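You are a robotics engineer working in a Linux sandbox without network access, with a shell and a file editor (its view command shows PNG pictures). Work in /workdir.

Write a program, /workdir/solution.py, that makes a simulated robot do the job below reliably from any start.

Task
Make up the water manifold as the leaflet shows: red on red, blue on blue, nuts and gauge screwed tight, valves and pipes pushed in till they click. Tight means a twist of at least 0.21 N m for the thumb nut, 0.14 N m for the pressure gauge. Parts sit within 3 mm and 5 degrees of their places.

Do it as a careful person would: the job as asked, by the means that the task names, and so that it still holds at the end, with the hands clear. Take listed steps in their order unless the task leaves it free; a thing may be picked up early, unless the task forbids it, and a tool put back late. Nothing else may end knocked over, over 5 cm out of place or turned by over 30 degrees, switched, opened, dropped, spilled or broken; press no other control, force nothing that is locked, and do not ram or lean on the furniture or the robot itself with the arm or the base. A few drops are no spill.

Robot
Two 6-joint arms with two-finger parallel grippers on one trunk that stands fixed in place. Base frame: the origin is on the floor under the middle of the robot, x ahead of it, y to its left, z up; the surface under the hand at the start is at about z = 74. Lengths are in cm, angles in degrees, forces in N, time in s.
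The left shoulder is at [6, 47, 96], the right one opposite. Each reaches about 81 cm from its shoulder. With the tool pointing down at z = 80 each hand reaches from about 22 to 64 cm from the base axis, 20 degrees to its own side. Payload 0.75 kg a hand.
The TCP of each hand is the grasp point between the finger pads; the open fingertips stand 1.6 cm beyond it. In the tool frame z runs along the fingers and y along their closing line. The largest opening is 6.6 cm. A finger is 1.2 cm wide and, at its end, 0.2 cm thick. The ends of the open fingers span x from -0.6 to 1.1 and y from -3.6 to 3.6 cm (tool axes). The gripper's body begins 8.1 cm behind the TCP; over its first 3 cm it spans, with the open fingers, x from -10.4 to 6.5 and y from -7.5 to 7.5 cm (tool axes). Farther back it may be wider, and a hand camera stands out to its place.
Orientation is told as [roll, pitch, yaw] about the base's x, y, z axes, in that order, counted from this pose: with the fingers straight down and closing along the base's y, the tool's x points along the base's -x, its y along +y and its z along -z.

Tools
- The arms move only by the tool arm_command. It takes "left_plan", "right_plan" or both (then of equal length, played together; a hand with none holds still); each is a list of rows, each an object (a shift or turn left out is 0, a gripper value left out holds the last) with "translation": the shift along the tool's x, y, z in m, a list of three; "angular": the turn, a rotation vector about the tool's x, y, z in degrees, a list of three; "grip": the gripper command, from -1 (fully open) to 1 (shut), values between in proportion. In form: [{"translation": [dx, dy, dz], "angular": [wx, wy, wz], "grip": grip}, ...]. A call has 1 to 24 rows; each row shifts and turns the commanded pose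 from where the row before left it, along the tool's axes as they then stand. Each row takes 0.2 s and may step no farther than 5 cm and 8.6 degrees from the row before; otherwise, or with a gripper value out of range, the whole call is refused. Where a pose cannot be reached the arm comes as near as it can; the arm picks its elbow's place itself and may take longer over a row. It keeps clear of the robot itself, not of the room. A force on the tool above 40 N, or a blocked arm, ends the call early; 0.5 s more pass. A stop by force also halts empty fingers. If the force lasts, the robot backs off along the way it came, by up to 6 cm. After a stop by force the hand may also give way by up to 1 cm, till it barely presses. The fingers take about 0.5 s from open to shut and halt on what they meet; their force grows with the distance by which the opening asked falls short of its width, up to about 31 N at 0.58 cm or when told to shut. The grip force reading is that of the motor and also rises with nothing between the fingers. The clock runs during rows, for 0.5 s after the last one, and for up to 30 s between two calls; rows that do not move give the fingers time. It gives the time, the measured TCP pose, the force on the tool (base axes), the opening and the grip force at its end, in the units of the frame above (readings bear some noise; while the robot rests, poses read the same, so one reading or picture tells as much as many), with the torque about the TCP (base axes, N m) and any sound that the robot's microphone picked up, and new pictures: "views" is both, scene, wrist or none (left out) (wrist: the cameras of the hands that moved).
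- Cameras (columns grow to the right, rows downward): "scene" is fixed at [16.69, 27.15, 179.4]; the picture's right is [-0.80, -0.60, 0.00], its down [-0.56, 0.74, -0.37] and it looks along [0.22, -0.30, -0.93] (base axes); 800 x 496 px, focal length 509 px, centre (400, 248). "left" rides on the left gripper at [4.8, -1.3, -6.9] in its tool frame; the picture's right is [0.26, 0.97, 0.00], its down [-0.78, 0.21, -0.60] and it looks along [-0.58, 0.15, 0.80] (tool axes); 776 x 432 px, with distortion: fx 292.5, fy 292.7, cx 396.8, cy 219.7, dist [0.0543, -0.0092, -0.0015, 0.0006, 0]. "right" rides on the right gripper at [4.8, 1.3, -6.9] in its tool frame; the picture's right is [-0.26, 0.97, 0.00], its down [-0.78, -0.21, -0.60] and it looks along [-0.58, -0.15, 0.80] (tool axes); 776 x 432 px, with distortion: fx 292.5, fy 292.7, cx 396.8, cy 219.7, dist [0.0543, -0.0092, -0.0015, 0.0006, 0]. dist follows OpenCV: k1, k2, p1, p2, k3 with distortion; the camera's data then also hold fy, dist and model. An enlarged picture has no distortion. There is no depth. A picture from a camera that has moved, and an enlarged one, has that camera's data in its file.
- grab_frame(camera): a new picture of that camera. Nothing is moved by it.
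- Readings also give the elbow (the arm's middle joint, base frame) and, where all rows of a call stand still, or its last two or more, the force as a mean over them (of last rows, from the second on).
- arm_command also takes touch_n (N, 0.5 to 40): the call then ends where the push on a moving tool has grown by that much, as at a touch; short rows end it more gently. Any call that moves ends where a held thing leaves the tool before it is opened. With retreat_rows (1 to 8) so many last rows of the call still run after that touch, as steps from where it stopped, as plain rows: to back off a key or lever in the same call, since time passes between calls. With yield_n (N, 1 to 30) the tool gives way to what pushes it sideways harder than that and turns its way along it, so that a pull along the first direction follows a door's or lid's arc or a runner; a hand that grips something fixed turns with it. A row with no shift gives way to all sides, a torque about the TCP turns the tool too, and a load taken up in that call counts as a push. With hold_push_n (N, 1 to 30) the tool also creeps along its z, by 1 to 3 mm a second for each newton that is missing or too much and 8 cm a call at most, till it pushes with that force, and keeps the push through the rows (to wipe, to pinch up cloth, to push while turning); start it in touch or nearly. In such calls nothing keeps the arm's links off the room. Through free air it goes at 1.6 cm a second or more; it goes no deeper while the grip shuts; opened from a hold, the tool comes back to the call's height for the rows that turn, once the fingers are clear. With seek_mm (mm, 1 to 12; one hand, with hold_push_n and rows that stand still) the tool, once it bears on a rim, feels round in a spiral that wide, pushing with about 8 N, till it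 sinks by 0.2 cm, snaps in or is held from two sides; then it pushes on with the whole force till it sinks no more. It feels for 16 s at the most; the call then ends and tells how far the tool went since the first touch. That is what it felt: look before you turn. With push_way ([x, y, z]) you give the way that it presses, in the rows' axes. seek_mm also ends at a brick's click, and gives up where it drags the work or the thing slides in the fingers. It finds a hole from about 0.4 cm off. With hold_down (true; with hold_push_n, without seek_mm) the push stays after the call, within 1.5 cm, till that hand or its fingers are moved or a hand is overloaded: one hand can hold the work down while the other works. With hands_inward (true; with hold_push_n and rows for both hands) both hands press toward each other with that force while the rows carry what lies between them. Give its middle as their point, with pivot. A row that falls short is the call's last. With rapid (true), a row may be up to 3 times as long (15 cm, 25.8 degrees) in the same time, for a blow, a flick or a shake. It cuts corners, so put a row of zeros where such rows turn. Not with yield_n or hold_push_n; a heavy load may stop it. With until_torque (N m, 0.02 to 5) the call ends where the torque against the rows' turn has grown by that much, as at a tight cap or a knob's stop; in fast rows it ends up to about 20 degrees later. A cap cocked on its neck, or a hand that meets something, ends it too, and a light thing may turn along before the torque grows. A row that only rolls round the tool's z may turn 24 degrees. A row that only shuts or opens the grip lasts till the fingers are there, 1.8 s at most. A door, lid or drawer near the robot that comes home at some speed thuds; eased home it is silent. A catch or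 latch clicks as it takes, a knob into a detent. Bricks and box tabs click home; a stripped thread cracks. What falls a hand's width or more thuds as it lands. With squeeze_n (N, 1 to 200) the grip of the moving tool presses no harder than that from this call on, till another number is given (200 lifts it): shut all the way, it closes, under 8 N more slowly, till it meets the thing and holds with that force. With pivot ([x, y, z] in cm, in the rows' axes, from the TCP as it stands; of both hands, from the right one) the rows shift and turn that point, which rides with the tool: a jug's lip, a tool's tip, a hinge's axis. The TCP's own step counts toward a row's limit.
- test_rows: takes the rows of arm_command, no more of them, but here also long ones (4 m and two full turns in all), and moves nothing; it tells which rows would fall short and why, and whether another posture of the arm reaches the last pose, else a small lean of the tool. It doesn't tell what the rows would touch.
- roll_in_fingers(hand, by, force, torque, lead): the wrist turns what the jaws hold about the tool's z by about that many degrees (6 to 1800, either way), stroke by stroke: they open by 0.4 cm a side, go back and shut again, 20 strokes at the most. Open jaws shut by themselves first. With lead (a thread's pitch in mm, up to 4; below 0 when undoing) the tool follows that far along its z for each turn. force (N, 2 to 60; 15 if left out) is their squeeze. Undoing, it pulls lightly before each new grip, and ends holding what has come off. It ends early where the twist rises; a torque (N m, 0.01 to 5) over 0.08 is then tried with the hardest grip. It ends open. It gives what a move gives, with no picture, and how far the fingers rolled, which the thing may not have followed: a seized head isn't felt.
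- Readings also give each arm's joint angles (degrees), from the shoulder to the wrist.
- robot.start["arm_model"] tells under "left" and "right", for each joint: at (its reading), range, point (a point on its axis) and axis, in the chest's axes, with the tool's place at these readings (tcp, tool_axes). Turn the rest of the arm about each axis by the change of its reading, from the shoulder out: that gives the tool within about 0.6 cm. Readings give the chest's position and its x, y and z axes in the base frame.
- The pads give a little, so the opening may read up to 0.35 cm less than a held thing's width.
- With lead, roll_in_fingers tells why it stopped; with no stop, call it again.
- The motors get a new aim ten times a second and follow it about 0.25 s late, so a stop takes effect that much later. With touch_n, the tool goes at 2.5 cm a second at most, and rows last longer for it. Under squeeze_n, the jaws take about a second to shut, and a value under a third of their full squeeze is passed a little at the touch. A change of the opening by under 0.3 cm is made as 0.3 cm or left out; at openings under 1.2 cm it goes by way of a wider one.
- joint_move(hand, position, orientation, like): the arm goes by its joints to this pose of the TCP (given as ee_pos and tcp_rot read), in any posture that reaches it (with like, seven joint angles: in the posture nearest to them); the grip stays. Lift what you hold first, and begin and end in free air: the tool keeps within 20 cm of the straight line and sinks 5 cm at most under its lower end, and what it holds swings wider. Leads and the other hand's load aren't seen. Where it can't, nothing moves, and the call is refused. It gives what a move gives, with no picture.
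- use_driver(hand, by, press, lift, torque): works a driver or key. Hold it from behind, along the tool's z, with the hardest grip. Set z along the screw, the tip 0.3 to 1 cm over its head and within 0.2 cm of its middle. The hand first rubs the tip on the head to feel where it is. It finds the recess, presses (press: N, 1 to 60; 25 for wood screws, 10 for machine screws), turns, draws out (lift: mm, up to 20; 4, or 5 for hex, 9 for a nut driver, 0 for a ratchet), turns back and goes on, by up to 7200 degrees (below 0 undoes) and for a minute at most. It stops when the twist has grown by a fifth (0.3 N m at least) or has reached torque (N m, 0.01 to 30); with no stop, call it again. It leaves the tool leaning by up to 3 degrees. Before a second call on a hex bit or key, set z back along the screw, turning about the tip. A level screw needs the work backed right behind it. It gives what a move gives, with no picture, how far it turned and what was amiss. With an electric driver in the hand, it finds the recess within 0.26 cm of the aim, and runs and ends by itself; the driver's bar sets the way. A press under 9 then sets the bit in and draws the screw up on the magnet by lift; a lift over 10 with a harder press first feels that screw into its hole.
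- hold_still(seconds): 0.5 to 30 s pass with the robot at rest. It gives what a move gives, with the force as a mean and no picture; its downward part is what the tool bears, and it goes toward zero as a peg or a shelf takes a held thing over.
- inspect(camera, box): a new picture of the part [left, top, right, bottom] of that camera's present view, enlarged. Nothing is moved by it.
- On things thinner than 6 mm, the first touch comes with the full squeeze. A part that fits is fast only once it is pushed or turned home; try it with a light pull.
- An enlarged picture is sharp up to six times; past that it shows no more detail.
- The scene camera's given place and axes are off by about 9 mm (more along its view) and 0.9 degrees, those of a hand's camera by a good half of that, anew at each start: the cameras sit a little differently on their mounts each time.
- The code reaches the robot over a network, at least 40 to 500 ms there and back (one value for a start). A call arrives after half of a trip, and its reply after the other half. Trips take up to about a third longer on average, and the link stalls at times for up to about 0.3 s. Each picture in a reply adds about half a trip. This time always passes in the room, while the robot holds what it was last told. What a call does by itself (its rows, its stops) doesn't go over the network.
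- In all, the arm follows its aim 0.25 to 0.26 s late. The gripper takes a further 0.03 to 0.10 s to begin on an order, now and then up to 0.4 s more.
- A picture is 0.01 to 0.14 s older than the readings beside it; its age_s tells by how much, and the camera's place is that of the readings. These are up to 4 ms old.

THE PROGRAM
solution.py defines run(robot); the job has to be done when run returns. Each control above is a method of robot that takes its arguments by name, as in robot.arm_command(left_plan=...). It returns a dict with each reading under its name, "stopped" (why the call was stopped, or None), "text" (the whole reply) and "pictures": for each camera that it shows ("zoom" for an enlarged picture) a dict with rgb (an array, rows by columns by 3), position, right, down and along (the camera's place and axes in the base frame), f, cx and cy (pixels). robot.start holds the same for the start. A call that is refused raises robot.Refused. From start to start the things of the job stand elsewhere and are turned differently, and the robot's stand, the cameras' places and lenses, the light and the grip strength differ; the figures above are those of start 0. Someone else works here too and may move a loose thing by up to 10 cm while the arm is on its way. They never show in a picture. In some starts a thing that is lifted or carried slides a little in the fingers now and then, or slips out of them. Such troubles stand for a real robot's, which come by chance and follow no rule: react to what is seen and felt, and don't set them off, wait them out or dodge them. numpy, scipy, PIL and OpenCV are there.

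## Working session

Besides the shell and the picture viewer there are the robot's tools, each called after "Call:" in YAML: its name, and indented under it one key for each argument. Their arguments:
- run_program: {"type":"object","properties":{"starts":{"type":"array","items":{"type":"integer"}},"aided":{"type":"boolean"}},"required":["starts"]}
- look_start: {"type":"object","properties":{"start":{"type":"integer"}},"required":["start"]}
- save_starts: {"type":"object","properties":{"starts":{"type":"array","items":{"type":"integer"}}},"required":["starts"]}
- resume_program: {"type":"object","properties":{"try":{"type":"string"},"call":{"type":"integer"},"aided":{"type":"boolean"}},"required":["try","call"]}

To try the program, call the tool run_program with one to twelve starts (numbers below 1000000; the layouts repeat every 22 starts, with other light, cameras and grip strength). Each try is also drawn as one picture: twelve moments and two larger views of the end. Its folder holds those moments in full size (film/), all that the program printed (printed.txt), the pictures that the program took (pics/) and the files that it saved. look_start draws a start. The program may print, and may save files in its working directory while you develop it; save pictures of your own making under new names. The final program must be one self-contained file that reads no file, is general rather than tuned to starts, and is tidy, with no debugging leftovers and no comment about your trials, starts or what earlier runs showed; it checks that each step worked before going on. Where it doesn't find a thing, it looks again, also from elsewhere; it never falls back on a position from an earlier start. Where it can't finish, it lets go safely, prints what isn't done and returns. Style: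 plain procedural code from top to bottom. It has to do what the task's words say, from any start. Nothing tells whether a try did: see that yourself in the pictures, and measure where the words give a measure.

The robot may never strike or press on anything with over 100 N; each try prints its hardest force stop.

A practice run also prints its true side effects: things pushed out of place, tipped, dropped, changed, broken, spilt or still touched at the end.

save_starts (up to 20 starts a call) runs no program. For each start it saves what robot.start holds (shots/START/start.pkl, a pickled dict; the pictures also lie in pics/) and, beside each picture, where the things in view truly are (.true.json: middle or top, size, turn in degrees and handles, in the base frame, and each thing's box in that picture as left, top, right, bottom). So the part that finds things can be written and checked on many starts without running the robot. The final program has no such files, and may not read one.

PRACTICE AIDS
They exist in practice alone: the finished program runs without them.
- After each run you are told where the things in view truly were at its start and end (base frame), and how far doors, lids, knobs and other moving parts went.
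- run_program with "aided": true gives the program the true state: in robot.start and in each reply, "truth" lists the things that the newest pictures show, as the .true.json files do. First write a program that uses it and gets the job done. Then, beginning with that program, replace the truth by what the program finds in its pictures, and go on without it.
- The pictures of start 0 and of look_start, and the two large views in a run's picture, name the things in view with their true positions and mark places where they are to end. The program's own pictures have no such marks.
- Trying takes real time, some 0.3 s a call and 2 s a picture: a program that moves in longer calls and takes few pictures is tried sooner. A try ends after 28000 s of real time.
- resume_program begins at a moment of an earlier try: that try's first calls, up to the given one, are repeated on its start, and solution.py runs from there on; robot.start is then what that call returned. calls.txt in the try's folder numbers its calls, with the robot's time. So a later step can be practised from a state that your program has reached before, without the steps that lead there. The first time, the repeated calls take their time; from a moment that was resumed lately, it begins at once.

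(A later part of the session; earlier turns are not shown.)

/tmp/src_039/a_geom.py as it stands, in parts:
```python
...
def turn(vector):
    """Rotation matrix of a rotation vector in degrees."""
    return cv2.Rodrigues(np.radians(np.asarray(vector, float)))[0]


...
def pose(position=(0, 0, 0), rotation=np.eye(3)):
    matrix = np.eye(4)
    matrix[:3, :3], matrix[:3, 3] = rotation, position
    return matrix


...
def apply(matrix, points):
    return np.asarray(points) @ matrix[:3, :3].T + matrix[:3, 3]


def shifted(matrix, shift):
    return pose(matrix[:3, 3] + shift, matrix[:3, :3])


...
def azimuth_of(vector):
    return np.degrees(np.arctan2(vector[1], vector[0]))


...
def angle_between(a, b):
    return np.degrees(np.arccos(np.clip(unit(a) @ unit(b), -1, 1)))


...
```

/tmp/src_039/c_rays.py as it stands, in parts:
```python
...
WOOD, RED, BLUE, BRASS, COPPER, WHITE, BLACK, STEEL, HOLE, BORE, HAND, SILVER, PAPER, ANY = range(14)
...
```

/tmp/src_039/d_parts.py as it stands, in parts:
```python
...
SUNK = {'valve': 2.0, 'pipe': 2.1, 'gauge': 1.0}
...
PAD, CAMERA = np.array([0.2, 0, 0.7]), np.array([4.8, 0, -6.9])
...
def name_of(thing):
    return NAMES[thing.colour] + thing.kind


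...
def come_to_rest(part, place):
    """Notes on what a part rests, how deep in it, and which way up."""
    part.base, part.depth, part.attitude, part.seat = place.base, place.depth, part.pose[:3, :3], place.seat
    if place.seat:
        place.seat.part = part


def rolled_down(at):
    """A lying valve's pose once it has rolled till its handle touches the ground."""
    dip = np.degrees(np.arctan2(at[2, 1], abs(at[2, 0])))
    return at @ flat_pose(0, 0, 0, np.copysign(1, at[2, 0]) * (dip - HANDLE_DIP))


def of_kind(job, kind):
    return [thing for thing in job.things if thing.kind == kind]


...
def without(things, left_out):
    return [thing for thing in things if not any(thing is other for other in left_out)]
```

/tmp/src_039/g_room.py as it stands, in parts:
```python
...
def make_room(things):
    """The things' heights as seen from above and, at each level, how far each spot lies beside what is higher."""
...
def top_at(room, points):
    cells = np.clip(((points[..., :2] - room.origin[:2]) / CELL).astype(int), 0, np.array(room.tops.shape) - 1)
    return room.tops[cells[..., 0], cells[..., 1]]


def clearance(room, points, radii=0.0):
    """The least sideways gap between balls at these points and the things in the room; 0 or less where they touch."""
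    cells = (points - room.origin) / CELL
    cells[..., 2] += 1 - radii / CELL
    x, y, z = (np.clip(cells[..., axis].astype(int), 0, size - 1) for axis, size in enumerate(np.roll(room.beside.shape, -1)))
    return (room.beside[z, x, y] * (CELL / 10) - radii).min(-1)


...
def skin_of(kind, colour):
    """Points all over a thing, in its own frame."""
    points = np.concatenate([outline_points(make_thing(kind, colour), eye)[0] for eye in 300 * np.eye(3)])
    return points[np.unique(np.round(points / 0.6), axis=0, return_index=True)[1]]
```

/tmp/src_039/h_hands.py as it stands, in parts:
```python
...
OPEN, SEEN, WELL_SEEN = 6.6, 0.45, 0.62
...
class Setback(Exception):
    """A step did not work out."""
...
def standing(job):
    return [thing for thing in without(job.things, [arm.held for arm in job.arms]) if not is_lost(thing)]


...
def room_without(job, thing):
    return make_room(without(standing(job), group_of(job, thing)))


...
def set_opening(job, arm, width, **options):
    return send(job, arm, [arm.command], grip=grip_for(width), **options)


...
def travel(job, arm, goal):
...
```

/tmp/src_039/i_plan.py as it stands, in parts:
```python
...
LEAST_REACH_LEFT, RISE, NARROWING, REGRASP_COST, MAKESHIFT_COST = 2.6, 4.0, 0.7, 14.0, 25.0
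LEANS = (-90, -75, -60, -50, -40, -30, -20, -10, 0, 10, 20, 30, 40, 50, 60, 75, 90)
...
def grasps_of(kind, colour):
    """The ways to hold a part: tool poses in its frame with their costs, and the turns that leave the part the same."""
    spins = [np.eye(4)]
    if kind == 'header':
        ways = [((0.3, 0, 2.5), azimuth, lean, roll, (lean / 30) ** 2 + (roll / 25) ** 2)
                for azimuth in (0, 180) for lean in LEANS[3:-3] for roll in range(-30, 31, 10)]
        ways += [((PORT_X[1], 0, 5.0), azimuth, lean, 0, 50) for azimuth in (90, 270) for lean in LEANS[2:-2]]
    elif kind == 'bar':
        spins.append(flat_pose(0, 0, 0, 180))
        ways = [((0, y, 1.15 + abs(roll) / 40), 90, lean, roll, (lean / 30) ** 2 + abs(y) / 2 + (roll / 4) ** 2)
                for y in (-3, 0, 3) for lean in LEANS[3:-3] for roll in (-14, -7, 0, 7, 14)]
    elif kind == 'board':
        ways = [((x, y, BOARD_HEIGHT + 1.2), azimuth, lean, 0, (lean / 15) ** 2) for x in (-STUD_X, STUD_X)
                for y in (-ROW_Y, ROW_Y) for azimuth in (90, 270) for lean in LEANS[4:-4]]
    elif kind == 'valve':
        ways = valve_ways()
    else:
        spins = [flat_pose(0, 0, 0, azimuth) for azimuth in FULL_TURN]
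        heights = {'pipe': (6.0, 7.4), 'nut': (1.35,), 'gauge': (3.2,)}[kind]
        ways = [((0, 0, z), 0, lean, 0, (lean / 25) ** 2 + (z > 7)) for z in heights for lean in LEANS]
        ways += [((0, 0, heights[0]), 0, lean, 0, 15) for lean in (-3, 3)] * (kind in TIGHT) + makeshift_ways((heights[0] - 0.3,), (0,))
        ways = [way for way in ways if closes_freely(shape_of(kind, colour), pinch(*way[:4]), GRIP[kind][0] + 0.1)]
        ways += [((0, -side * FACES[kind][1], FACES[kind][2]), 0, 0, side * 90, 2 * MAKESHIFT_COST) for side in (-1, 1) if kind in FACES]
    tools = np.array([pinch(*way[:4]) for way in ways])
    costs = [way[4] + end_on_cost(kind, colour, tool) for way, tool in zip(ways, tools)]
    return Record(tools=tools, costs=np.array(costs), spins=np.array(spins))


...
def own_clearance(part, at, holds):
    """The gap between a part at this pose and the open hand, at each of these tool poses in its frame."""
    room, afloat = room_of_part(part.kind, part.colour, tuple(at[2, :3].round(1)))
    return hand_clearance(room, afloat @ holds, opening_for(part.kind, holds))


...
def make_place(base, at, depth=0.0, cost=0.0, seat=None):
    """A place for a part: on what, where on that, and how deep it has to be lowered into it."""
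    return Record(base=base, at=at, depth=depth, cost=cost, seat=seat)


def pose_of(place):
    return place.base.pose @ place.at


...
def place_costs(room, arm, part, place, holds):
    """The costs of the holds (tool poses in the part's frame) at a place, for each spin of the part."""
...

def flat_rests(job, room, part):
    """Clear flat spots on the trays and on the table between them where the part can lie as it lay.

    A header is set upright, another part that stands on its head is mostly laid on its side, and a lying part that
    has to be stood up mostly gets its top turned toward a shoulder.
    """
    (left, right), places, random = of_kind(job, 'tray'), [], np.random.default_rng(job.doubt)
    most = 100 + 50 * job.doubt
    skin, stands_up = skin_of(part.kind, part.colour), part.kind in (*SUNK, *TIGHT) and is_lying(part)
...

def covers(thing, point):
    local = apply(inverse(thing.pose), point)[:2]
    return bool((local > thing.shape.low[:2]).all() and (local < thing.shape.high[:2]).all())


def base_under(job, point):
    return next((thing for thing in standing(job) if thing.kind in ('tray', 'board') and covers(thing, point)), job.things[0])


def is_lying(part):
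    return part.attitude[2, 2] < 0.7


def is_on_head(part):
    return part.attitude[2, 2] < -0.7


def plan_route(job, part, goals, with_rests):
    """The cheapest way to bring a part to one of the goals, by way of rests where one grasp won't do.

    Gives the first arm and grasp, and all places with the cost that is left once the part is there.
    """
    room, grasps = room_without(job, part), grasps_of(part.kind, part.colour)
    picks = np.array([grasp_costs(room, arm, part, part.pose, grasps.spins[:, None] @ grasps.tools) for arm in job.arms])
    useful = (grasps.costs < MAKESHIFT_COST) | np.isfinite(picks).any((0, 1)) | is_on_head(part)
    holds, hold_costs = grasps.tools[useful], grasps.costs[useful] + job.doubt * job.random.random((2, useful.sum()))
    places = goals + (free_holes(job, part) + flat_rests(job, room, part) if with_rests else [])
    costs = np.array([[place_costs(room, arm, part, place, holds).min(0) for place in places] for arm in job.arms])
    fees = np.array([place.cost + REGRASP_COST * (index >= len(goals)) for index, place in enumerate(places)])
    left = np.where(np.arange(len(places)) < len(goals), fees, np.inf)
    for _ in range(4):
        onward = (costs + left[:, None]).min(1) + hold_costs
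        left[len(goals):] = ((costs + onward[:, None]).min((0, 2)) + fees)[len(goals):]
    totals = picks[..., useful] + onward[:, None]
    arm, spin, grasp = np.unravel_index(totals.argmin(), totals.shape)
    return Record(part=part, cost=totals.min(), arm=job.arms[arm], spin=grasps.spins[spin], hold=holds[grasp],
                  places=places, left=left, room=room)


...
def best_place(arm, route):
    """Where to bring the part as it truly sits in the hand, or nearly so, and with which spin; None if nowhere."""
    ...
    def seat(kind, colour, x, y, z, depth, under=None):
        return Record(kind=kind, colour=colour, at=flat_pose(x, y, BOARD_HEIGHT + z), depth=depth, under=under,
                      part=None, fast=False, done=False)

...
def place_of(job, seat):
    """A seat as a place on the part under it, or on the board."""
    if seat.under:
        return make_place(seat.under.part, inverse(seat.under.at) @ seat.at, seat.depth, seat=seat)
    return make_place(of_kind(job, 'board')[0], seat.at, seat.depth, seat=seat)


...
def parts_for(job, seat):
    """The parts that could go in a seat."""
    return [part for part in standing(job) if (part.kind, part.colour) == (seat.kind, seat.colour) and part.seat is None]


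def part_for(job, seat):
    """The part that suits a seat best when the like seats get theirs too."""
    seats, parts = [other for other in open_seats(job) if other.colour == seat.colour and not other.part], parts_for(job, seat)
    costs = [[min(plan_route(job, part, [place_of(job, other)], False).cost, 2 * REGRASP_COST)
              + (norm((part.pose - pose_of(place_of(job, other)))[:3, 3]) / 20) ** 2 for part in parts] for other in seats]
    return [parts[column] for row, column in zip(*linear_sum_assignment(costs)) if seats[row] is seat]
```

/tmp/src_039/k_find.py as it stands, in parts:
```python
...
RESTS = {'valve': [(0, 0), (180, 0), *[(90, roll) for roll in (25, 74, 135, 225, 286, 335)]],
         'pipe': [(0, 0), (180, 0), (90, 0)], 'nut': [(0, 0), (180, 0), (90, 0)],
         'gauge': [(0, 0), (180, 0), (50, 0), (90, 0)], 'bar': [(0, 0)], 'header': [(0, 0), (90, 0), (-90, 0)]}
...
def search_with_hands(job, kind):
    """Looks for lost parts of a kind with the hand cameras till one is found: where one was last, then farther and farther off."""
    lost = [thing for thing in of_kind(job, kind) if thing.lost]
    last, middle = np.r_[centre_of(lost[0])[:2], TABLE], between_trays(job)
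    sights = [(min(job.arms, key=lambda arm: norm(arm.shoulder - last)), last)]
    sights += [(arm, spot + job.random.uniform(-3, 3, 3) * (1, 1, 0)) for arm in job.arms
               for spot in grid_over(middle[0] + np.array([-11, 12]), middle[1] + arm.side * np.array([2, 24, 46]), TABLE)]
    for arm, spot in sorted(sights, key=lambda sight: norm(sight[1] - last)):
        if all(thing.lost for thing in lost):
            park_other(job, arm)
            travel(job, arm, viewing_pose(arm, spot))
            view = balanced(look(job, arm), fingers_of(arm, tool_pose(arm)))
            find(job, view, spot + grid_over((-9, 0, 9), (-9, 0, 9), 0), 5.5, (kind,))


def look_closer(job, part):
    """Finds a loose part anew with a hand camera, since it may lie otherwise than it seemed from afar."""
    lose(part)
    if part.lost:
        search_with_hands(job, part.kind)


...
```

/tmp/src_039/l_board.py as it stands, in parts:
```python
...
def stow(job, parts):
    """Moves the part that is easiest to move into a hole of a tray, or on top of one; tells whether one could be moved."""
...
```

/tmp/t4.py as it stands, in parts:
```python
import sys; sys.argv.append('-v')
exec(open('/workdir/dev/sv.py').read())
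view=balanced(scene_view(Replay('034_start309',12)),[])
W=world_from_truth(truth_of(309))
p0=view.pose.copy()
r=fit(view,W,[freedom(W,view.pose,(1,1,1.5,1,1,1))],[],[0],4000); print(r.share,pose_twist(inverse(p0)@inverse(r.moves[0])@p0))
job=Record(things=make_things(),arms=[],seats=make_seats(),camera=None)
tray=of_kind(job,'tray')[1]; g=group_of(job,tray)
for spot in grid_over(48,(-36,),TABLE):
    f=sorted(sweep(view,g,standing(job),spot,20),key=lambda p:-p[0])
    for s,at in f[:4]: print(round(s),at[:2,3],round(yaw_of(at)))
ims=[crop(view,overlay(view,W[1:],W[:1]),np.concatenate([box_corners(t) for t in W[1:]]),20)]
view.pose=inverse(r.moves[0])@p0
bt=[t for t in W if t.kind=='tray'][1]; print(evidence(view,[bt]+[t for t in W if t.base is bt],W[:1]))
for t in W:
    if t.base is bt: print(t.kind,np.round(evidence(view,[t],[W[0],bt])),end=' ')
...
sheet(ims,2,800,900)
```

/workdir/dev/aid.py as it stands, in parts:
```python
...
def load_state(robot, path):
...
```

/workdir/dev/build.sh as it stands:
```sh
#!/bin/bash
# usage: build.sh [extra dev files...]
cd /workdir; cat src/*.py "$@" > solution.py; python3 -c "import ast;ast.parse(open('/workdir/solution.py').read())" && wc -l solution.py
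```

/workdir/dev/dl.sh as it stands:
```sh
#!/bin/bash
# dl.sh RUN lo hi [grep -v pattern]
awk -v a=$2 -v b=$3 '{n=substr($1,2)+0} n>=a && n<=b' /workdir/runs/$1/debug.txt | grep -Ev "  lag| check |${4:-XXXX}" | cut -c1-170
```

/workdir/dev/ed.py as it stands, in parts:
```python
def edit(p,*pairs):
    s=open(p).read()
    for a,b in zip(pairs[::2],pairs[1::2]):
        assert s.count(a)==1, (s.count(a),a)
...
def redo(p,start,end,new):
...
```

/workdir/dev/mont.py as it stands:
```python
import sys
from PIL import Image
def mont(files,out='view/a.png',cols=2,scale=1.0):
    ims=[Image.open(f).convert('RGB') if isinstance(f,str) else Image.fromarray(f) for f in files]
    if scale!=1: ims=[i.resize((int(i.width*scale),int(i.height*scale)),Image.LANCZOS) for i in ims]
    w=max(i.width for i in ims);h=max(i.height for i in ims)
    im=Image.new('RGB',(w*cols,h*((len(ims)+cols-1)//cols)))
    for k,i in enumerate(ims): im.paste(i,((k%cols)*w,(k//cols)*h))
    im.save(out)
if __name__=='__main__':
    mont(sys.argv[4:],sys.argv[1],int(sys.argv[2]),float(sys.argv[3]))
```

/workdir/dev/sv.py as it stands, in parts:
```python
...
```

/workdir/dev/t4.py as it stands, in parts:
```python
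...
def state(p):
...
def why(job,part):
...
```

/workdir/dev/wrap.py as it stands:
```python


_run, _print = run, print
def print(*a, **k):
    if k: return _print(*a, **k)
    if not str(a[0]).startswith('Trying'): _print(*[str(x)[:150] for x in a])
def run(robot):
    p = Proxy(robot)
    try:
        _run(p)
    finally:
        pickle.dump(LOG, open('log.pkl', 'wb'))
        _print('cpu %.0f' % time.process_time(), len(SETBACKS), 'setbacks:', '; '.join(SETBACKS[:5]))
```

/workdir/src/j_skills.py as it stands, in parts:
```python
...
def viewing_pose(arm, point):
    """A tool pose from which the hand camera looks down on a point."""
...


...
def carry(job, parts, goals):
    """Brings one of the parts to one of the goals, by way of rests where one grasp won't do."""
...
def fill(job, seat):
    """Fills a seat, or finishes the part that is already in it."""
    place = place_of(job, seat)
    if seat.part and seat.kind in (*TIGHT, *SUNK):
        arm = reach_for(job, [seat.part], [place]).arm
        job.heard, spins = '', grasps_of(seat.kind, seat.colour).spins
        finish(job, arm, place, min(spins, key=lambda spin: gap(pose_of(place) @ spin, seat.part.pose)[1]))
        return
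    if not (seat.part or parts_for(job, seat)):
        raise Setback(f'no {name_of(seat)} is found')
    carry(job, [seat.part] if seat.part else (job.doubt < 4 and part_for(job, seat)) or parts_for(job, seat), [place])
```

View /workdir/view/a.png

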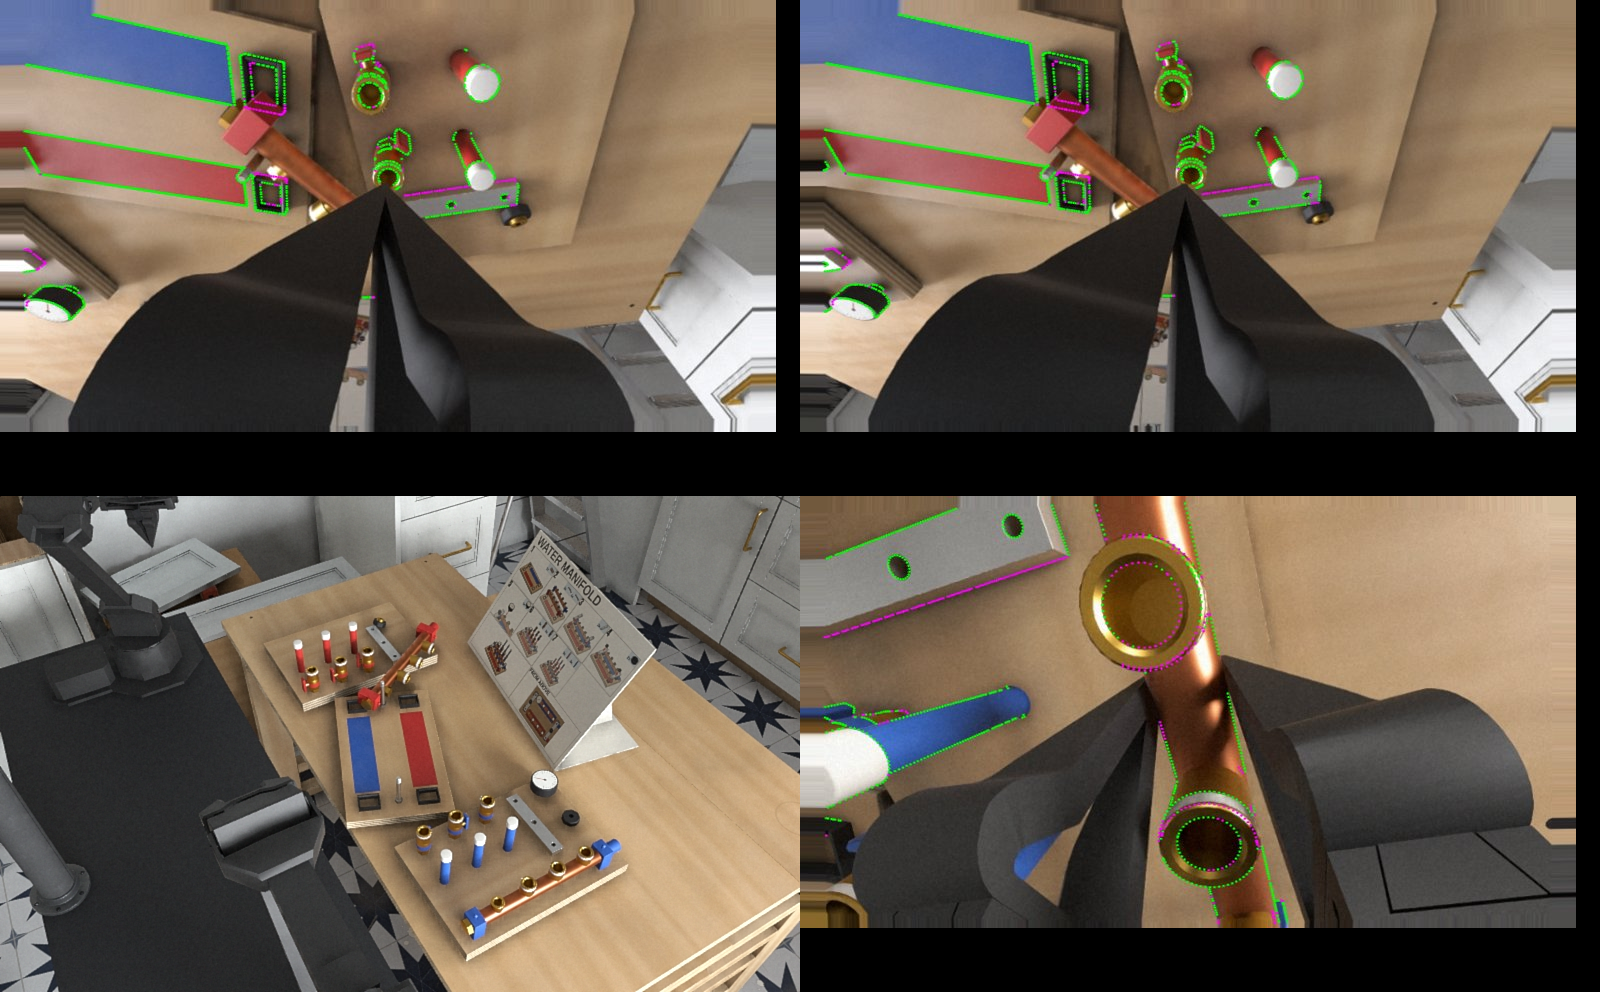

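```bash
cd /workdir && cat > /tmp/e4.py <<'EOF'
exec(open('dev/ed.py').read())
edit('src/i_plan.py',
"for azimuth in (0, 180) for lean in LEANS[3:-3] for roll in range(-30, 31, 10)]","for azimuth in (0, 180) for lean in LEANS[3:-3] for roll in (-110, *LEANS, 110)]",
"for azimuth in (90, 270) for lean in LEANS[2:-2]]\n    elif kind == 'bar'","for azimuth in (90, 270) for lean in (-110, *LEANS, 110)]\n    elif kind == 'bar'")
redo('src/i_plan.py','def flat_rests','def covers','''def rest_rotation(job, part, spot, attempt, random):
    """A way in which a part might be set down at a spot, and its cost. Mostly that is the way in which it lay.

    A header is mostly set upright, another part that stands on its head is mostly laid on its side, and a lying part
    that has to be stood up mostly gets its top turned toward a shoulder.
    """
    attitude, yaw, on_head = part.attitude, random.uniform(0, 360), is_on_head(part)
    if part.kind == 'header':
        stays = is_lying(part) and attempt % 3 == 0
        yaw = yaw if attempt % 2 else random.normal(90 * attempt, 12)
        return turn(Z * yaw) @ turn(X * np.copysign(90, attitude[2, 1]) * stays), 1
    if part.kind == 'bar' or not is_lying(part) or (on_head and attempt % 7 == 0):
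        return turn(Z * yaw) @ attitude, 1 + 20 * (part.kind in SUNK)
    attitude = turn(Y * 90) if on_head else attitude
    if part.kind == 'valve':
        attitude = rolled_down(pose(rotation=turn(Y * np.copysign(90, -attitude[2, 0]))))[:3, :3]
    if attempt % 6 > 1 + 2 * on_head:
        yaw = random.normal(azimuth_of(job.arms[attempt % 2].shoulder - spot) - azimuth_of(attitude[:, 2]), 30)
    return turn(Z * yaw) @ attitude, 1


def flat_rests(job, room, part):
    """Clear flat spots on the trays and on the table between them where the part can be set down."""
    places, random, most = [], np.random.default_rng(job.doubt), 100 + 50 * job.doubt
    skin = skin_of(part.kind, part.colour)
    for attempt in range(40 * most):
        span = 1.5 if part.kind == 'header' and attempt % 2 == 0 else 14
        ends = [apply(tray.pose, (random.uniform(-span, span), 0, 0)) for tray in of_kind(job, 'tray')]
        spot = ends[0] + random.beta(0.45, 0.45) * (ends[1] - ends[0])
        rotation, cost = rest_rotation(job, part, spot, attempt, random)
        at = pose(spot, rotation) @ pose(-skin.mean(0))
        points = apply(at, skin)
        tops = top_at(room, points)
        lift = Z * (tops.max() - points[:, 2].min())
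        if np.ptp(tops) < 0.1 and clearance(room, points + lift + Z * 0.3) > 1.2:
            base = base_under(job, spot)
            places.append(make_place(base, inverse(base.pose) @ shifted(at, lift), cost=cost))
            if len(places) == most:
                break
    return places


''')
edit('src/i_plan.py',
'''def part_for(job, seat):''','''def lying_in(job, seat):
    """The loose parts that lie where a seat's part has to go."""
    points = apply(pose_of(place_of(job, seat)), skin_of(seat.kind, seat.colour))
    return [part for part in standing(job) if part.kind in RESTS and not part.depth and clearance(make_room([part]), points) <= 0]


def part_for(job, seat):''')
redo('src/j_skills.py',"    if not (seat.part or parts_for(job, seat)):",None,'''    parts, blocking = [seat.part] if seat.part else parts_for(job, seat), lying_in(job, seat)
    if not parts:
        raise Setback(f'no {name_of(seat)} is found')
    if not without(blocking, parts):
        carry(job, blocking or (job.doubt < 4 and not seat.part and part_for(job, seat)) or parts, [place])
    elif not stow(job, without(blocking, parts)):
        look_closer(job, without(blocking, parts)[0])
        raise Setback(f'a part lies in the place of the {name_of(seat)}')


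''')
edit('src/k_find.py',
"""            travel(job, arm, viewing_pose(arm, spot))
""","""            travel(job, arm, viewing_pose(arm, spot))
            set_opening(job, arm, OPEN)
""")
EOF
python3 /tmp/e4.py; python3 - <<'EOF'
exec(open('/workdir/dev/t4.py').read())
import time
for doubt in (2,4):
    job=state('039_start221:392'); job.doubt=doubt
    h=[t for t in job.things if t.kind=='header' and t.colour==RED][0]
    print([[name_of(p) for p in lying_in(job,s)] for s in job.seats[:2]])
    goals=[place_of(job,job.seats[0])]
    for i in range(4):
        t=time.time(); r=plan_route(job,h,goals,True); 
        arm=r.arm; arm.held=h; arm.hold=inverse(r.hold)
        if not np.isfinite(r.cost): print('none'); break
        pl,spin=best_place(arm,r); arm.held=None
        print(round(r.cost,1),arm.name,len(r.places),'t%.0f'%(time.time()-t),'pad',apply(r.hold,PAD),'z in part',r.hold[:3,2].round(2),'lean pick %.0f put %.0f'%(angle_between((h.pose@r.hold)[:3,2],-Z),angle_between((pose_of(pl)@r.hold)[:3,2],-Z)),pose_of(pl)[:3,3].round(1),pose_of(pl)[2,2].round(1),pl.base.kind)
        if pl.seat: break
        h.pose=pose_of(pl); come_to_rest(h,pl)
EOF
cat dev/x_res.py
```

```text
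[[], ['red header']]
none
[[], ['red header']]
none

def run(robot):
    p = Proxy(robot)
    job = load_state(p, '027_start53/state_606.pkl')
    try:
        for _ in range(2):
            seat = next_seat(job)
            fill(job, seat)
        lose(of_kind(job, 'pipe')[0])
        search_with_hands(job, 'pipe')
        print(of_kind(job, 'pipe')[0].lost, of_kind(job, 'pipe')[0].depth)
    except Exception as e:
        import traceback; print(traceback.format_exc()[-600:])
    finally:
        pickle.dump(LOG, open('log.pkl', 'wb'))
```

```bash
cd /workdir && cat > /tmp/h1.py <<'EOF'
exec(open('/workdir/dev/t4.py').read())
job=state('039_start221:392'); job.doubt=2
h=[t for t in job.things if t.kind=='header' and t.colour==RED][0]
why(job,h)
room=room_without(job,h); g=grasps_of('header',RED)
rests=flat_rests(job,room,h)
print(len(rests),sum(pose_of(p)[2,2]<.5 for p in rests))
roll=np.round(np.degrees(np.arctan2(g.tools[:,1,2],-g.tools[:,2,2]))); sock=g.costs>=50
for name,ps in (('goal',[place_of(job,job.seats[0])]),('up',[p for p in rests if pose_of(p)[2,2]>.5]),('lying',[p for p in rests if pose_of(p)[2,2]<.5]),('now',[make_place(job.things[0],inverse(job.things[0].pose)@h.pose)])):
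    c=np.min([place_costs(room,arm,h,p,g.tools)[0] for p in ps for arm in job.arms],0)
    print(name,{int(r):round(c[(roll==r)&~sock].min()) for r in np.unique(roll) if np.isfinite(c[(roll==r)&~sock].min(initial=np.inf))},'\n   sock',{int(r):round(c[(roll==r)&sock].min()) for r in np.unique(roll) if np.isfinite(c[(roll==r)&sock].min(initial=np.inf))})
own=own_clearance(h,np.eye(4),g.tools); print({int(r):own[(roll==r)&~sock].max(initial=-9).round(2) for r in np.unique(roll)})
own=own_clearance(h,pose(rotation=turn(X*90)),g.tools); print({int(r):own[(roll==r)&~sock].max(initial=-9).round(2) for r in np.unique(roll)})
EOF
python3 /tmp/h1.py | sed 's/np.float64//g'
```

```text
red header [52.17 27.18 78.33] axis [ 0.53 -0.85 -0.09] y [ 0.07 -0.06  1.  ]
  left dist 53.1 az -24 axis az -58 n 456 reachable 55 clear 24 both 15 best left of clear 8.6
    cost 4.6 lean 22.0 pad [0.3 0.  2.5] left 3.9
    cost 4.7 lean 22.0 pad [0.3 0.  2.5] left 3.7
    cost 9.6 lean 12.0 pad [0.3 0.  2.5] left 4.3
    cost 10.1 lean 5.0 pad [2.9 0.  5. ] left 3.1
  right dist 86.7 az 56 axis az -58 n 456 reachable 0 clear 24 both 0 best left of clear -17.5
161 23
goal {-40: 7, -30: 0, -20: 0, -10: 0, 0: 1, 10: 2, 20: 28} 
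   sock {-75: 10, -60: 0, -50: 1, -40: 1, -30: 0, -20: 0, -10: 0, 0: 8}
up {-40: 7, -30: 0, -20: 0, -10: 0, 0: 0, 10: 0, 20: 0, 30: 1, 40: 7} 
   sock {-90: 16, -75: 10, -60: 0, -50: 0, -40: 0, -30: 0, -20: 0, -10: 0, 0: 0, 10: 0, 20: 0, 30: 0, 40: 0, 50: 0, 60: 0, 75: 10, 90: 16}
lying {-110: 45, -90: 0, -75: 45} 
   sock {-90: 1, -75: 0, -60: 1, -50: 2, -40: 4, -30: 6, -20: 9}
now {-110: 45, -90: 10, -75: 5} 
   sock {-110: 17, -90: 10}
{-110: (-0.1), -90: (-0.02), -75: (0.0), -60: (0.0), -50: (0.0), -40: (0.12), -30: (0.62), -20: (0.79), -10: (1.12), 0: (1.12), 10: (1.12), 20: (0.62), 30: (0.38), 40: (0.12), 50: (0.0), 60: (0.0), 75: (0.0), 90: (-0.02), 110: (-0.11)}
{-110: (0.95), -90: (0.62), -75: (0.38), -60: (0.13), -50: (0.12), -40: (0.0), -30: (0.0), -20: (0.0), -10: (0.0), 0: (-0.02), 10: (-0.16), 20: (-0.2), 30: (-0.8), 40: (-0.8), 50: (-0.8), 60: (-0.8), 75: (-0.8), 90: (-0.8), 110: (-0.8)}
```

```bash
cd /workdir && python3 - <<'EOF'
exec(open('dev/ed.py').read())
edit('src/i_plan.py',"""    useful = (grasps.costs < MAKESHIFT_COST) | np.isfinite(picks).any((0, 1)) | is_on_head(part)
""","""    awkward = is_lying(part) if part.kind == 'header' else is_on_head(part)
    useful = (grasps.costs < MAKESHIFT_COST) | np.isfinite(picks).any((0, 1)) | awkward
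""")
EOF
cat > /tmp/h2.py <<'EOF'
exec(open('/workdir/dev/t4.py').read())
import time
def play(job,h,goals):
    for i in range(5):
        t=time.time(); r=plan_route(job,h,goals,True); 
        if not np.isfinite(r.cost): print('none'); break
        arm=r.arm; arm.held=h; arm.hold=inverse(r.hold)
        pl,spin=best_place(arm,r); arm.held=None
        print('  ',round(r.cost,1),arm.name,len(r.places),'t%.0f'%(time.time()-t),'pad',apply(r.hold,PAD),'z in part',r.hold[:3,2].round(2),'lean pick %.0f put %.0f'%(angle_between((h.pose@r.hold)[:3,2],-Z),angle_between((pose_of(pl)@r.hold)[:3,2],-Z)),pose_of(pl)[:3,3].round(1),pose_of(pl)[2,2].round(1),pl.base.kind)
        if pl.seat: break
        h.pose=pose_of(pl); come_to_rest(h,pl)
if __name__=='__main__':
  for doubt in (2,4):
    job=state('039_start221:392'); job.doubt=doubt
    h=[t for t in job.things if t.kind=='header' and t.colour==RED][0]
    play(job,h,[place_of(job,job.seats[0])]); print()
EOF
python3 /tmp/h2.py
```

```text
   102.8 left 162 t5 pad [0.3 0.  2.5] z in part [-0.17 -0.98 -0.  ] lean pick 12 put 10 [47.9 41.5 77.9] 0.0 tray
   53.1 left 162 t5 pad [2.9 0.  5. ] z in part [-0.   -0.87 -0.5 ] lean pick 30 put 60 [45.6  3.9 76. ] 1.0 board

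   105.0 left 271 t7 pad [0.3 0.  2.5] z in part [-0.17 -0.98 -0.  ] lean pick 12 put 10 [47.9 40.6 77.9] 0.0 tray
   54.6 left 271 t7 pad [2.9 0.  5. ] z in part [-0.   -0.77 -0.64] lean pick 40 put 50 [45.6  3.9 76. ] 1.0 board
```

```bash
cd /workdir && cat > dev/x_res.py <<'EOF'

STATE, UNTIL = '039_start221/state_392.pkl', 6
def start_job(robot):
    job = load_state(robot, STATE); job.seats = job.seats[:UNTIL]
    return job
EOF
dev/build.sh dev/aid.py dev/x_res.py dev/wrap.py; sed -n 390,394p runs/039_start221/calls.txt | cut -c1-100
```

```text
2768 solution.py
390 790.5 s inspect
391 790.9 s inspect
392 791.0 s inspect
393 813.8 s arm_command
394 814.6 s arm_command
```

Call:
resume_program:
  try: "039_start221"
  call: 392

```text
start 221: the program ran to its end; ended at 1766 s after 484 calls; force stops 0; side effects: none; picture: runs/040_start221/film.png
truly, at the start (base frame, cm): manifold backboard middle [43.9, 8.6, 78.3], turned 0.0 degrees; hot header middle [47.8, 46.5, 79.4], turned -1.0 degrees; clamp bar middle [54.7, 34.9, 77.0], turned -1.0 degrees; cold header middle [47.2, -34.0, 79.4], turned 0.0 degrees; clamp bar middle [54.2, -22.5, 77.0], turned 0.0 degrees; shutoff valve middle [34.3, 29.6, 78.2], turned -91.0 degrees; branch pipe middle [35.0, 36.6, 79.3], turned -91.0 degrees; shutoff valve middle [50.2, 24.2, 75.2], turned 75.0 degrees; branch pipe middle [41.5, 36.5, 79.3], turned -91.0 degrees; shutoff valve middle [34.9, 24.2, 75.1], turned 95.0 degrees; branch pipe middle [48.0, 36.5, 79.3], turned -91.0 degrees; thumb nut middle [61.0, 37.3, 77.2], turned -91.0 degrees; shutoff valve middle [41.3, -10.1, 75.1], turned 73.0 degrees; branch pipe middle [34.5, -24.0, 79.3], turned -90.0 degrees; branch pipe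 middle [41.0, -24.0, 79.3], turned -90.0 degrees; shutoff valve middle [52.1, -8.6, 75.1], turned 60.0 degrees
truly, at the end (base frame, cm): manifold backboard middle [40.3, 6.8, 78.3], turned 69.0 degrees; hot header middle [45.7, 5.4, 79.0], turned 69.0 degrees; clamp bar middle [44.9, 18.6, 80.8], turned 69.0 degrees; cold header middle [35.4, 9.3, 79.0], turned 69.0 degrees; clamp bar middle [35.7, -5.1, 80.8], turned 69.0 degrees; shutoff valve middle [34.4, 29.6, 78.2], turned -91.0 degrees; branch pipe middle [35.0, 36.6, 79.3], turned -90.0 degrees; shutoff valve middle [47.6, 29.9, 78.2], turned -136.0 degrees; branch pipe middle [41.5, 36.5, 79.3], turned -91.0 degrees; shutoff valve middle [40.9, 29.5, 78.2], turned -87.0 degrees; branch pipe middle [48.0, 36.5, 79.3], turned -91.0 degrees; thumb nut middle [44.9, 18.7, 82.2], turned 140.0 degrees; shutoff valve middle [41.5, -17.1, 78.2], turned 93.0 degrees; branch pipe middle [34.4, -24.2, 79.3], turned -90.0 degrees; shutoff valve middle [34.9, -16.8, 78.2], turned 137.0 degrees; branch pipe middle [40.9, -24.2, 79.3], turned -90.0 degrees
The manifold is made up.
cpu 112 2 setbacks: #448 the red header is not seen in the hand; #546 the blue header slipped out of the fingers
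```

```bash
cd /workdir && grep "==" runs/040_start221/debug.txt | grep -v "arm_command" | cut -c1-130; bash dev/dl.sh 040_start221 430 456 'lag|settle|check' | cut -c1-150; python3 dev/mont.py view/a.png 2 1 $(ls runs/040_start221/v04[45]*.jpg | tail -4)
```

```text
#402 0s == survey; lost ['nut']
#402 0s == route red header left 100.34 [52.17 27.17 78.33] lean 12.39
#435 857s == rested red header [-0.23  0.   -0.07 -0.    0.06 -0.  ]
#435 857s == route red header left 52.16 [48.11 41.47 77.95] lean 30.00
#448 888s == SETBACK the red header is not seen in the hand
#472 922s == survey; lost ['red header', 'nut']
#475 932s == route red header left 1.99 [46.7  42.94 76.4 ] lean 22.27
#508 987s == put red header False [-0.09 -0.02  0.06  0.41  0.5  -0.12]
#508 987s == route blue header right 3.05 [ 46.29 -34.59  76.4 ] lean 20.00
#546 1054s == SETBACK the blue header slipped out of the fingers
#561 1069s == survey; lost []
#561 1069s == route blue header left 0.57 [35.27  7.86 75.93] lean 14.11
#587 1132s == put blue header False [ 0.05 -0.04  0.18  0.34  0.06  0.12]
#587 1132s == route bar right 2.64 [ 53.73 -23.06  76.4 ] lean 10.00
#624 1202s == put bar False [-0.04 -0.01  0.06  0.39 -0.2   0.23]
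#624 1202s == route bar left 1.55 [54.01 34.21 76.4 ] lean 10.00
#658 1261s == put bar False [ 0.05  0.02  0.14 -0.68  0.09  0.03]
#658 1261s == route nut right 15.11 [ 60.06 -25.46  76.4 ] lean 10.00
#688 1322s == rested nut [-0.05  0.02  0.89  0.    0.    0.  ]
#688 1322s == route nut right 0.62 [35.38 -6.21 82.19] lean 0.00
#759 1498s == put nut True [ 0.03 -0.05  0.21  0.04 -0.02 -0.  ]
#759 1498s == route nut left 0.57 [56.93 39.83 76.4 ] lean 0.00
#861 1752s == put nut True [-0.01  0.01 -0.33 -0.1   0.19 -0.  ]
#876 1764s == survey; lost []
#432 853s lower to -0.50 at 0.01 [ 0.22  0.02  0.5   0.11 -0.63 -0.03] [ 0.12  1.87  0.23 -0.02 -0.33  0.05]
#435 857s look 804 0.73 [ 0.06 -0.03 -0.11 -0.38  0.36 -0.12]
#435 857s   focus header 306 0.84 [ 0.24 -0.02  0.    0.   -0.    0.06]
#435 857s == rested red header [-0.23  0.   -0.07 -0.    0.06 -0.  ]
#435 857s == route red header left 52.16 [48.11 41.47 77.95] lean 30.00
#438 869s look 878 0.66 [-0.05 -0.12 -0.03 -0.18  0.11 -0.1 ]
#438 869s   focus header 249 0.72 [-0.    0.01 -0.    0.    0.    0.42]
#441 873s look 560 0.64 [-0.01 -0.01 -0.   -0.04 -0.11  0.02]
#441 873s   focus header 164 0.67 [-0.   -0.    0.   -0.   -0.   -0.03]
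#443 876s gripped 2.54 [ 0.04 -0.05 -0.07 -0.11  0.03 -0.19]
#445 878s look 266 0.67 [-0.02 -0.02  0.04  0.01  0.03  0.07]
#445 878s   wide 0 779 0.65 783 0.61
#445 878s held 779 0.65 [ 0.01 -0.02 -0.06  1.67  8.76 -0.65]
#448 888s look 839 0.63 [ 0.02 -0.08  0.07  0.03  0.16  0.18]
#448 888s   focus board 103 0.97 [-0.07 -0.01  0.   -0.    0.    0.1 ]
#448 888s   wide 0 743 0.13 604 0.14
#448 888s held 743 0.13 [-0.29 -0.01 -0.05  0.34 -0.86 -0.24]
#448 888s == SETBACK the red header is not seen in the hand
```

View /workdir/view/a.png

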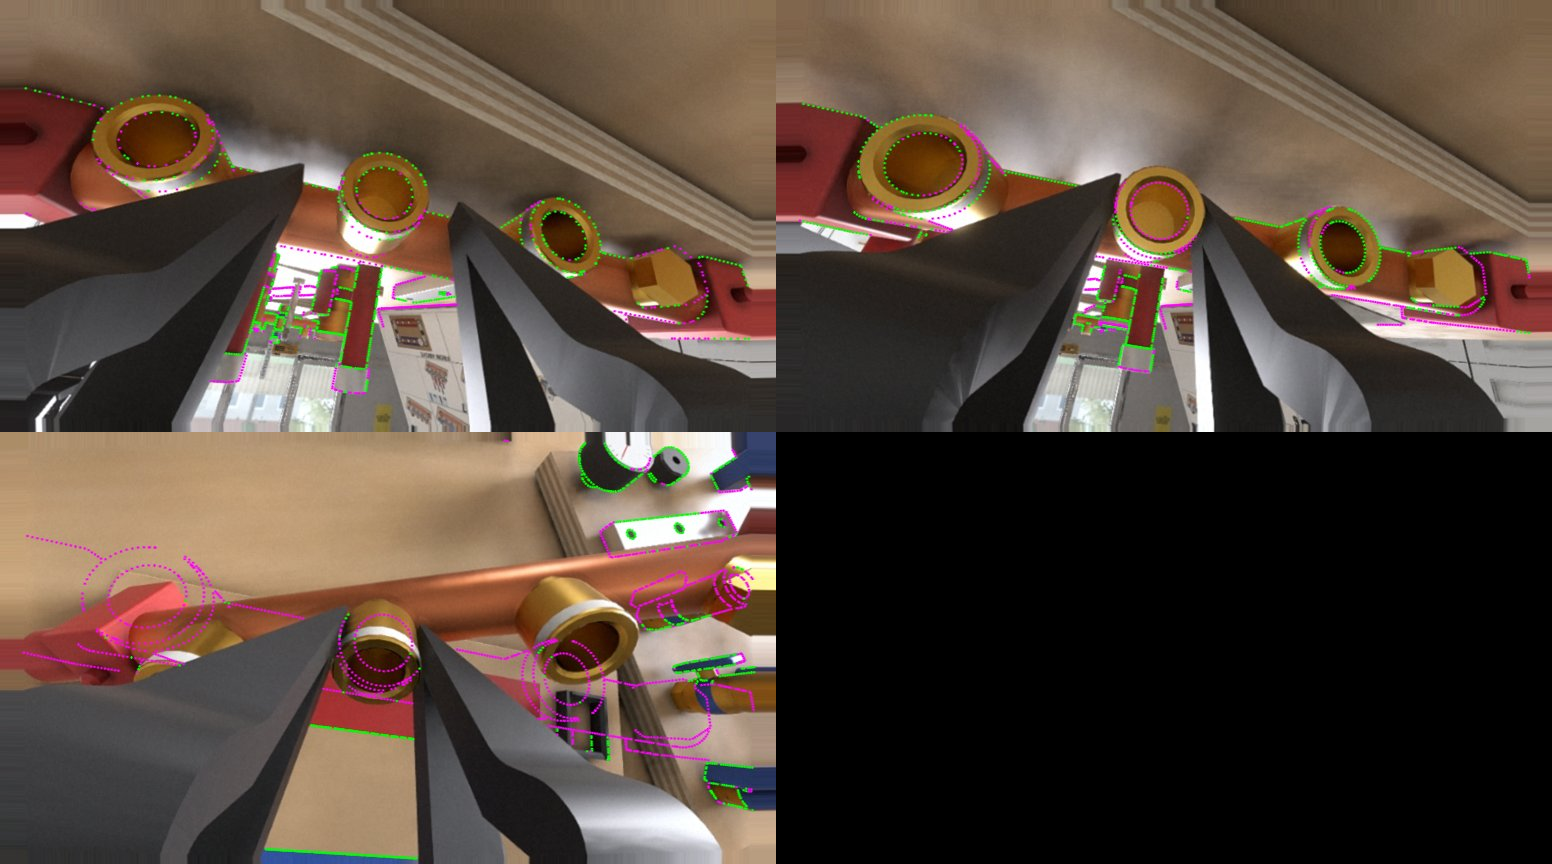

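```bash
cd /workdir && cat runs/03[3489]_*/debug.txt | grep SETBACK | sed -E 's/.*SETBACK //; s/(red|blue) //' | cut -c1-60 | sort | uniq -c | sort -rn; for r in 661 675 309; do echo $r; grep -E "swivel|put .* valve|route .* valve|SETBACK|press 3" runs/039_start$r/debug.txt | sed -n '/swivel/,$p' | cut -c1-90 | awk '{ $2=""; print }' | sed -E 's/press 3.* (\S+)$/press w\1/' | head -48 | tr '\n' ';'; echo; done
```

```text
     18 the valve slipped out of the fingers
     17 no valve is found
     15 the valve is not home
     14 the bar is not where it was
      9 the trays are not seen
      9 the board is not seen
      8 no way to carry the nut was found
      7 the valve is in the way of the board
      5 the header is not where it was
      5 the handle of the valve is not seen
      5 the board gets no nearer to its place
      4 the valve is not where it was
      4 no way to carry the header was found
      3 the pipe is not where it was
      3 the nut is not where it was
      3 the header slipped out of the fingers
      3 the fingers did not get round the valve
      3 the board is not where it was
      2 the valve is not seen in the hand
      2 the gauge slipped out of the fingers
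      1 the valve sits badly in the hand
      1 the pipe is not seen in the hand
      1 the header has moved
      1 the header did not go in
      1 the gauge did not go in
      1 the fingers missed the valve
      1 the bar slipped out of the fingers
      1 no way to carry the valve was found
      1 no way to carry the bar was found
661
#869  swivel -2.16 0.06 0;#871  swivel -1.53 0.11 0;#873  swivel -1.38 0.09 1;#875  swivel -1.24 0.10 2;#878  == put red valve True [-0.09 -0.05 0. 0.3 -0.08 -1.05];#878  == route red valve left 3.98 [34.47 29.12 74.4 ] lean 20.97;#892  == SETBACK the red valve slipped out of the fingers;#907  == route red valve left 4.67 [34.39 28.84 74.4 ] lean 20.00;#934  press w0;#938  swivel 8.20 0.08 0;#940  swivel 2.17 0.10 0;#942  swivel 0.85 0.10 0;#945  == put red valve True [0.08 0.07 0.3 1.29 0.5 1.54];#945  == route red valve left 3.06 [47.38 28.76 74.44] lean 18.96;#973  press w-0;#977  swivel 0.25 -0.01 0;#980  == put red valve True [ 0.15 0.12 0.24 1.14 0.46 -6.14];#980  == SETBACK the red valve is not home;#995  == route red valve right 2.13 [40.78 -1.01 80.27] lean 18.91;#1009  == SETBACK the fingers missed the red valve;#1024  == route red valve right 4.41 [40.65 -1.05 80.12] lean 20.58;#1040  swivel 0.35 0.05 0;#1043  == put red valve True [-0.04 -0.1 0.05 0.88 0.68 20.77];#1043  == SETBACK the red valve is not home;#1058  == route blue valve right 5.12 [ 33.5 -17.34 74.47] lean 20.90;#1093  press w-;#1097  swivel 0.29 0.06 0;#1100  == put blue valve True [-0.05 -0.09 0.02 0.94 0.11 -0.5 ];#1100  == route red valve right 3.80 [40.63 -1.05 80.08] lean 28.30;#1110  swivel 29.00 0.01 0;#1112  swivel 0.03 0.08 0;#1115  == put red valve True [-0.02 0.14 0.13 0.2 0.59 -0.71];#1115  == route blue valve right 26.10 [ 46.48 -17.2 74.5 ]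 lean 1.16;#1126  == SETBACK the blue valve slipped out of the fingers;#1141  == route blue valve right 94.87 [45.03 -5.72 75.56] lean 20.84;#1174  == route blue valve right 39.63 [ 53.7 -29.2 77.85] lean 52.67;#1199  == route blue valve left 21.82 [ 33.39 -17.29 74.58] lean 39.12;#1234  press w-0.83;#1237  swivel 1.35 0.03 0;#1239  swivel 0.28 0.02 0;#1242  == put blue valve True [ 0.17 -0.06 0.09 0.06 -0.16 -2.31];#1242  == route blue valve right 22.28 [ 40.06 -17.45 74.52] lean 0.87;#1270  == route blue valve right 7.84 [ 33.58 -17.49 74.51] lean 39.87;#1301  press w-;#1305  swivel -1.88 0.10 0;#1307  swivel -0.43 0.17 0;#1310  == put blue valve True [-0.07 -0.08 0.1 0.24 -0.56 -0.97];#1337  press w-;
675
#619  swivel -0.01 0.09 0;#624  == put red valve True [-0.07 -0.08 0.05 -0.25 0.21 0.58];#624  == route red valve left 0.67 [42.64 33.66 74.4 ] lean 1.14;#649  press w0;#652  swivel -0.49 0.19 0;#655  == put red valve True [ 0.07 -0.07 0.17 0.08 -0.28 -0.66];#655  == route blue valve right 11.90 [ 44.48 -11.67 74.4 ] lean 19.31;#691  press w[;#695  swivel -0.10 0.03 0;#698  == put blue valve True [-0.09 0.02 0.08 0.32 -0.05 0.13];#698  == route red valve left 0.72 [36.4 33.96 74.4 ] lean 1.42;#725  press w0;#728  swivel -0.06 0.16 0;#731  == put red valve True [ 0.06 -0.11 0.13 0.08 -0.35 -1.19];#731  == route blue valve right 6.92 [ 38.14 -11.65 74.43] lean 39.25;#773  press w[;#776  swivel -3.18 0.26 0;#778  swivel -1.15 0.21 0;#781  == put blue valve True [-0.07 0.03 0.14 -0.39 -0.66 -1.99];#781  == route blue valve right 23.22 [ 51.2 -11.65 74.4 ] lean 9.53;#810  == route blue valve left 7.92 [ 38.21 -11.85 74.53] lean 39.24;#839  press w0;#842  swivel 0.06 -0.04 0;#850  == put blue valve True [-0.14 0. -0.11 -0.28 -0.26 3.42];#850  == SETBACK the handle of the blue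 valve is not seen;#865  == route blue valve left 1.83 [32.66 18.88 79.85] lean 10.29;#880  swivel 2.02 0.09 0;#882  swivel 0.24 0.09 0;#885  == put blue valve True [-0.08 -0.14 0.02 -0.41 -0.43 2.98];#911  press w0;#943  press w0;#984  press w[;#1017  press w-;#1051  press w-;#1132  press w-0.7;
309
#949  swivel -0.60 0.09 0;#952  == put red valve True [ -0.13 0.01 0.04 1.1 0.23 -12.36];#952  == SETBACK the red valve is not home;#967  == route red valve right 5.96 [50.91 7.06 79.99] lean 49.39;#984  swivel -14.07 0.13 0;#986  swivel 1.76 0.17 0;#988  swivel 0.34 0.15 0;#991  == put red valve True [-0.2 -0.05 0.16 0.38 -0.07 -0.71];#991  == route red valve left 2.82 [48.58 28.38 74.45] lean 19.91;#998  == route red valve left 2.81 [48.39 28.62 74.45] lean 19.98;#1025  press w0.06;#1029  swivel -2.16 0.04 0;#1031  swivel -0.49 0.14 0;#1039  == put red valve True [ 0.08 0.16 0.15 -0.6 0.46 0.8 ];#1039  == SETBACK the handle of the red valve is not seen;#1054  == route red valve left 4.23 [46.67 3.42 80.13] lean 20.07;#1069  swivel 3.58 0.06 0;#1071  swivel 0.90 0.09 0;#1074  == put red valve True [-0.07 0.06 0.05 -0.45 0.71 -0.33];#1074  == route red valve left 2.84 [42. 28.19 74.44] lean 19.49;#1077  == route red valve left 2.56 [41.86 28.24 74.42] lean 19.07;#1101  press w-0.51;#1104  swivel -1.84 0.01 0;#1106  swivel -1.58 0.05 1;#1108  swivel 0.81 0.05 0;#1116  == put red valve True [ 0.23 0.25 0.42 0.61 -1.2 1.43];#1116  == SETBACK the red valve is not home;#1131  == route red valve right 3.17 [42.37 -0.35 80.43] lean 20.80;#1150  swivel -25.08 0.06 0;#1152  swivel -1.52 0.01 0;#1154  swivel -0.99 0.02 0;#1157  == put red valve True [-0.11 0.02 0.02 1.65 -0.21 -1.09];#1157  == route blue valve left 8.53 [ 35.51 -18.14 74.48] lean 59.31;#1192  press w-0.83;#1196  swivel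 -2.77 0.17 0;#1198  swivel -1.41 0.21 0;#1200  swivel 0.39 0.23 0;#1205  == put blue valve True [ 0.13 -0.01 0.37 0.54 -1.42 19.35];#1205  == SETBACK the blue valve is not home;#1220  == route blue valve left 2.06 [43.89 15.45 80.28] lean 10.96;#1236  swivel 18.31 0.12 0;#1238  swivel 0.41 0.12 0;#1241  == put blue valve True [ 0.05 0.08 0.24 0.21 -1.07 2.3 ];#1241  == route blue valve right 8.39 [ 48.49 -18. 74.41] lean 20.34;#1286  press w0.01;#1289  swivel -0.80 -0.03 0;#1292  == put blue valve True [-0.1 -0.04 0.06 0.31 0.2 7.38];#1292  == SETBACK the blue valve is not home;
```

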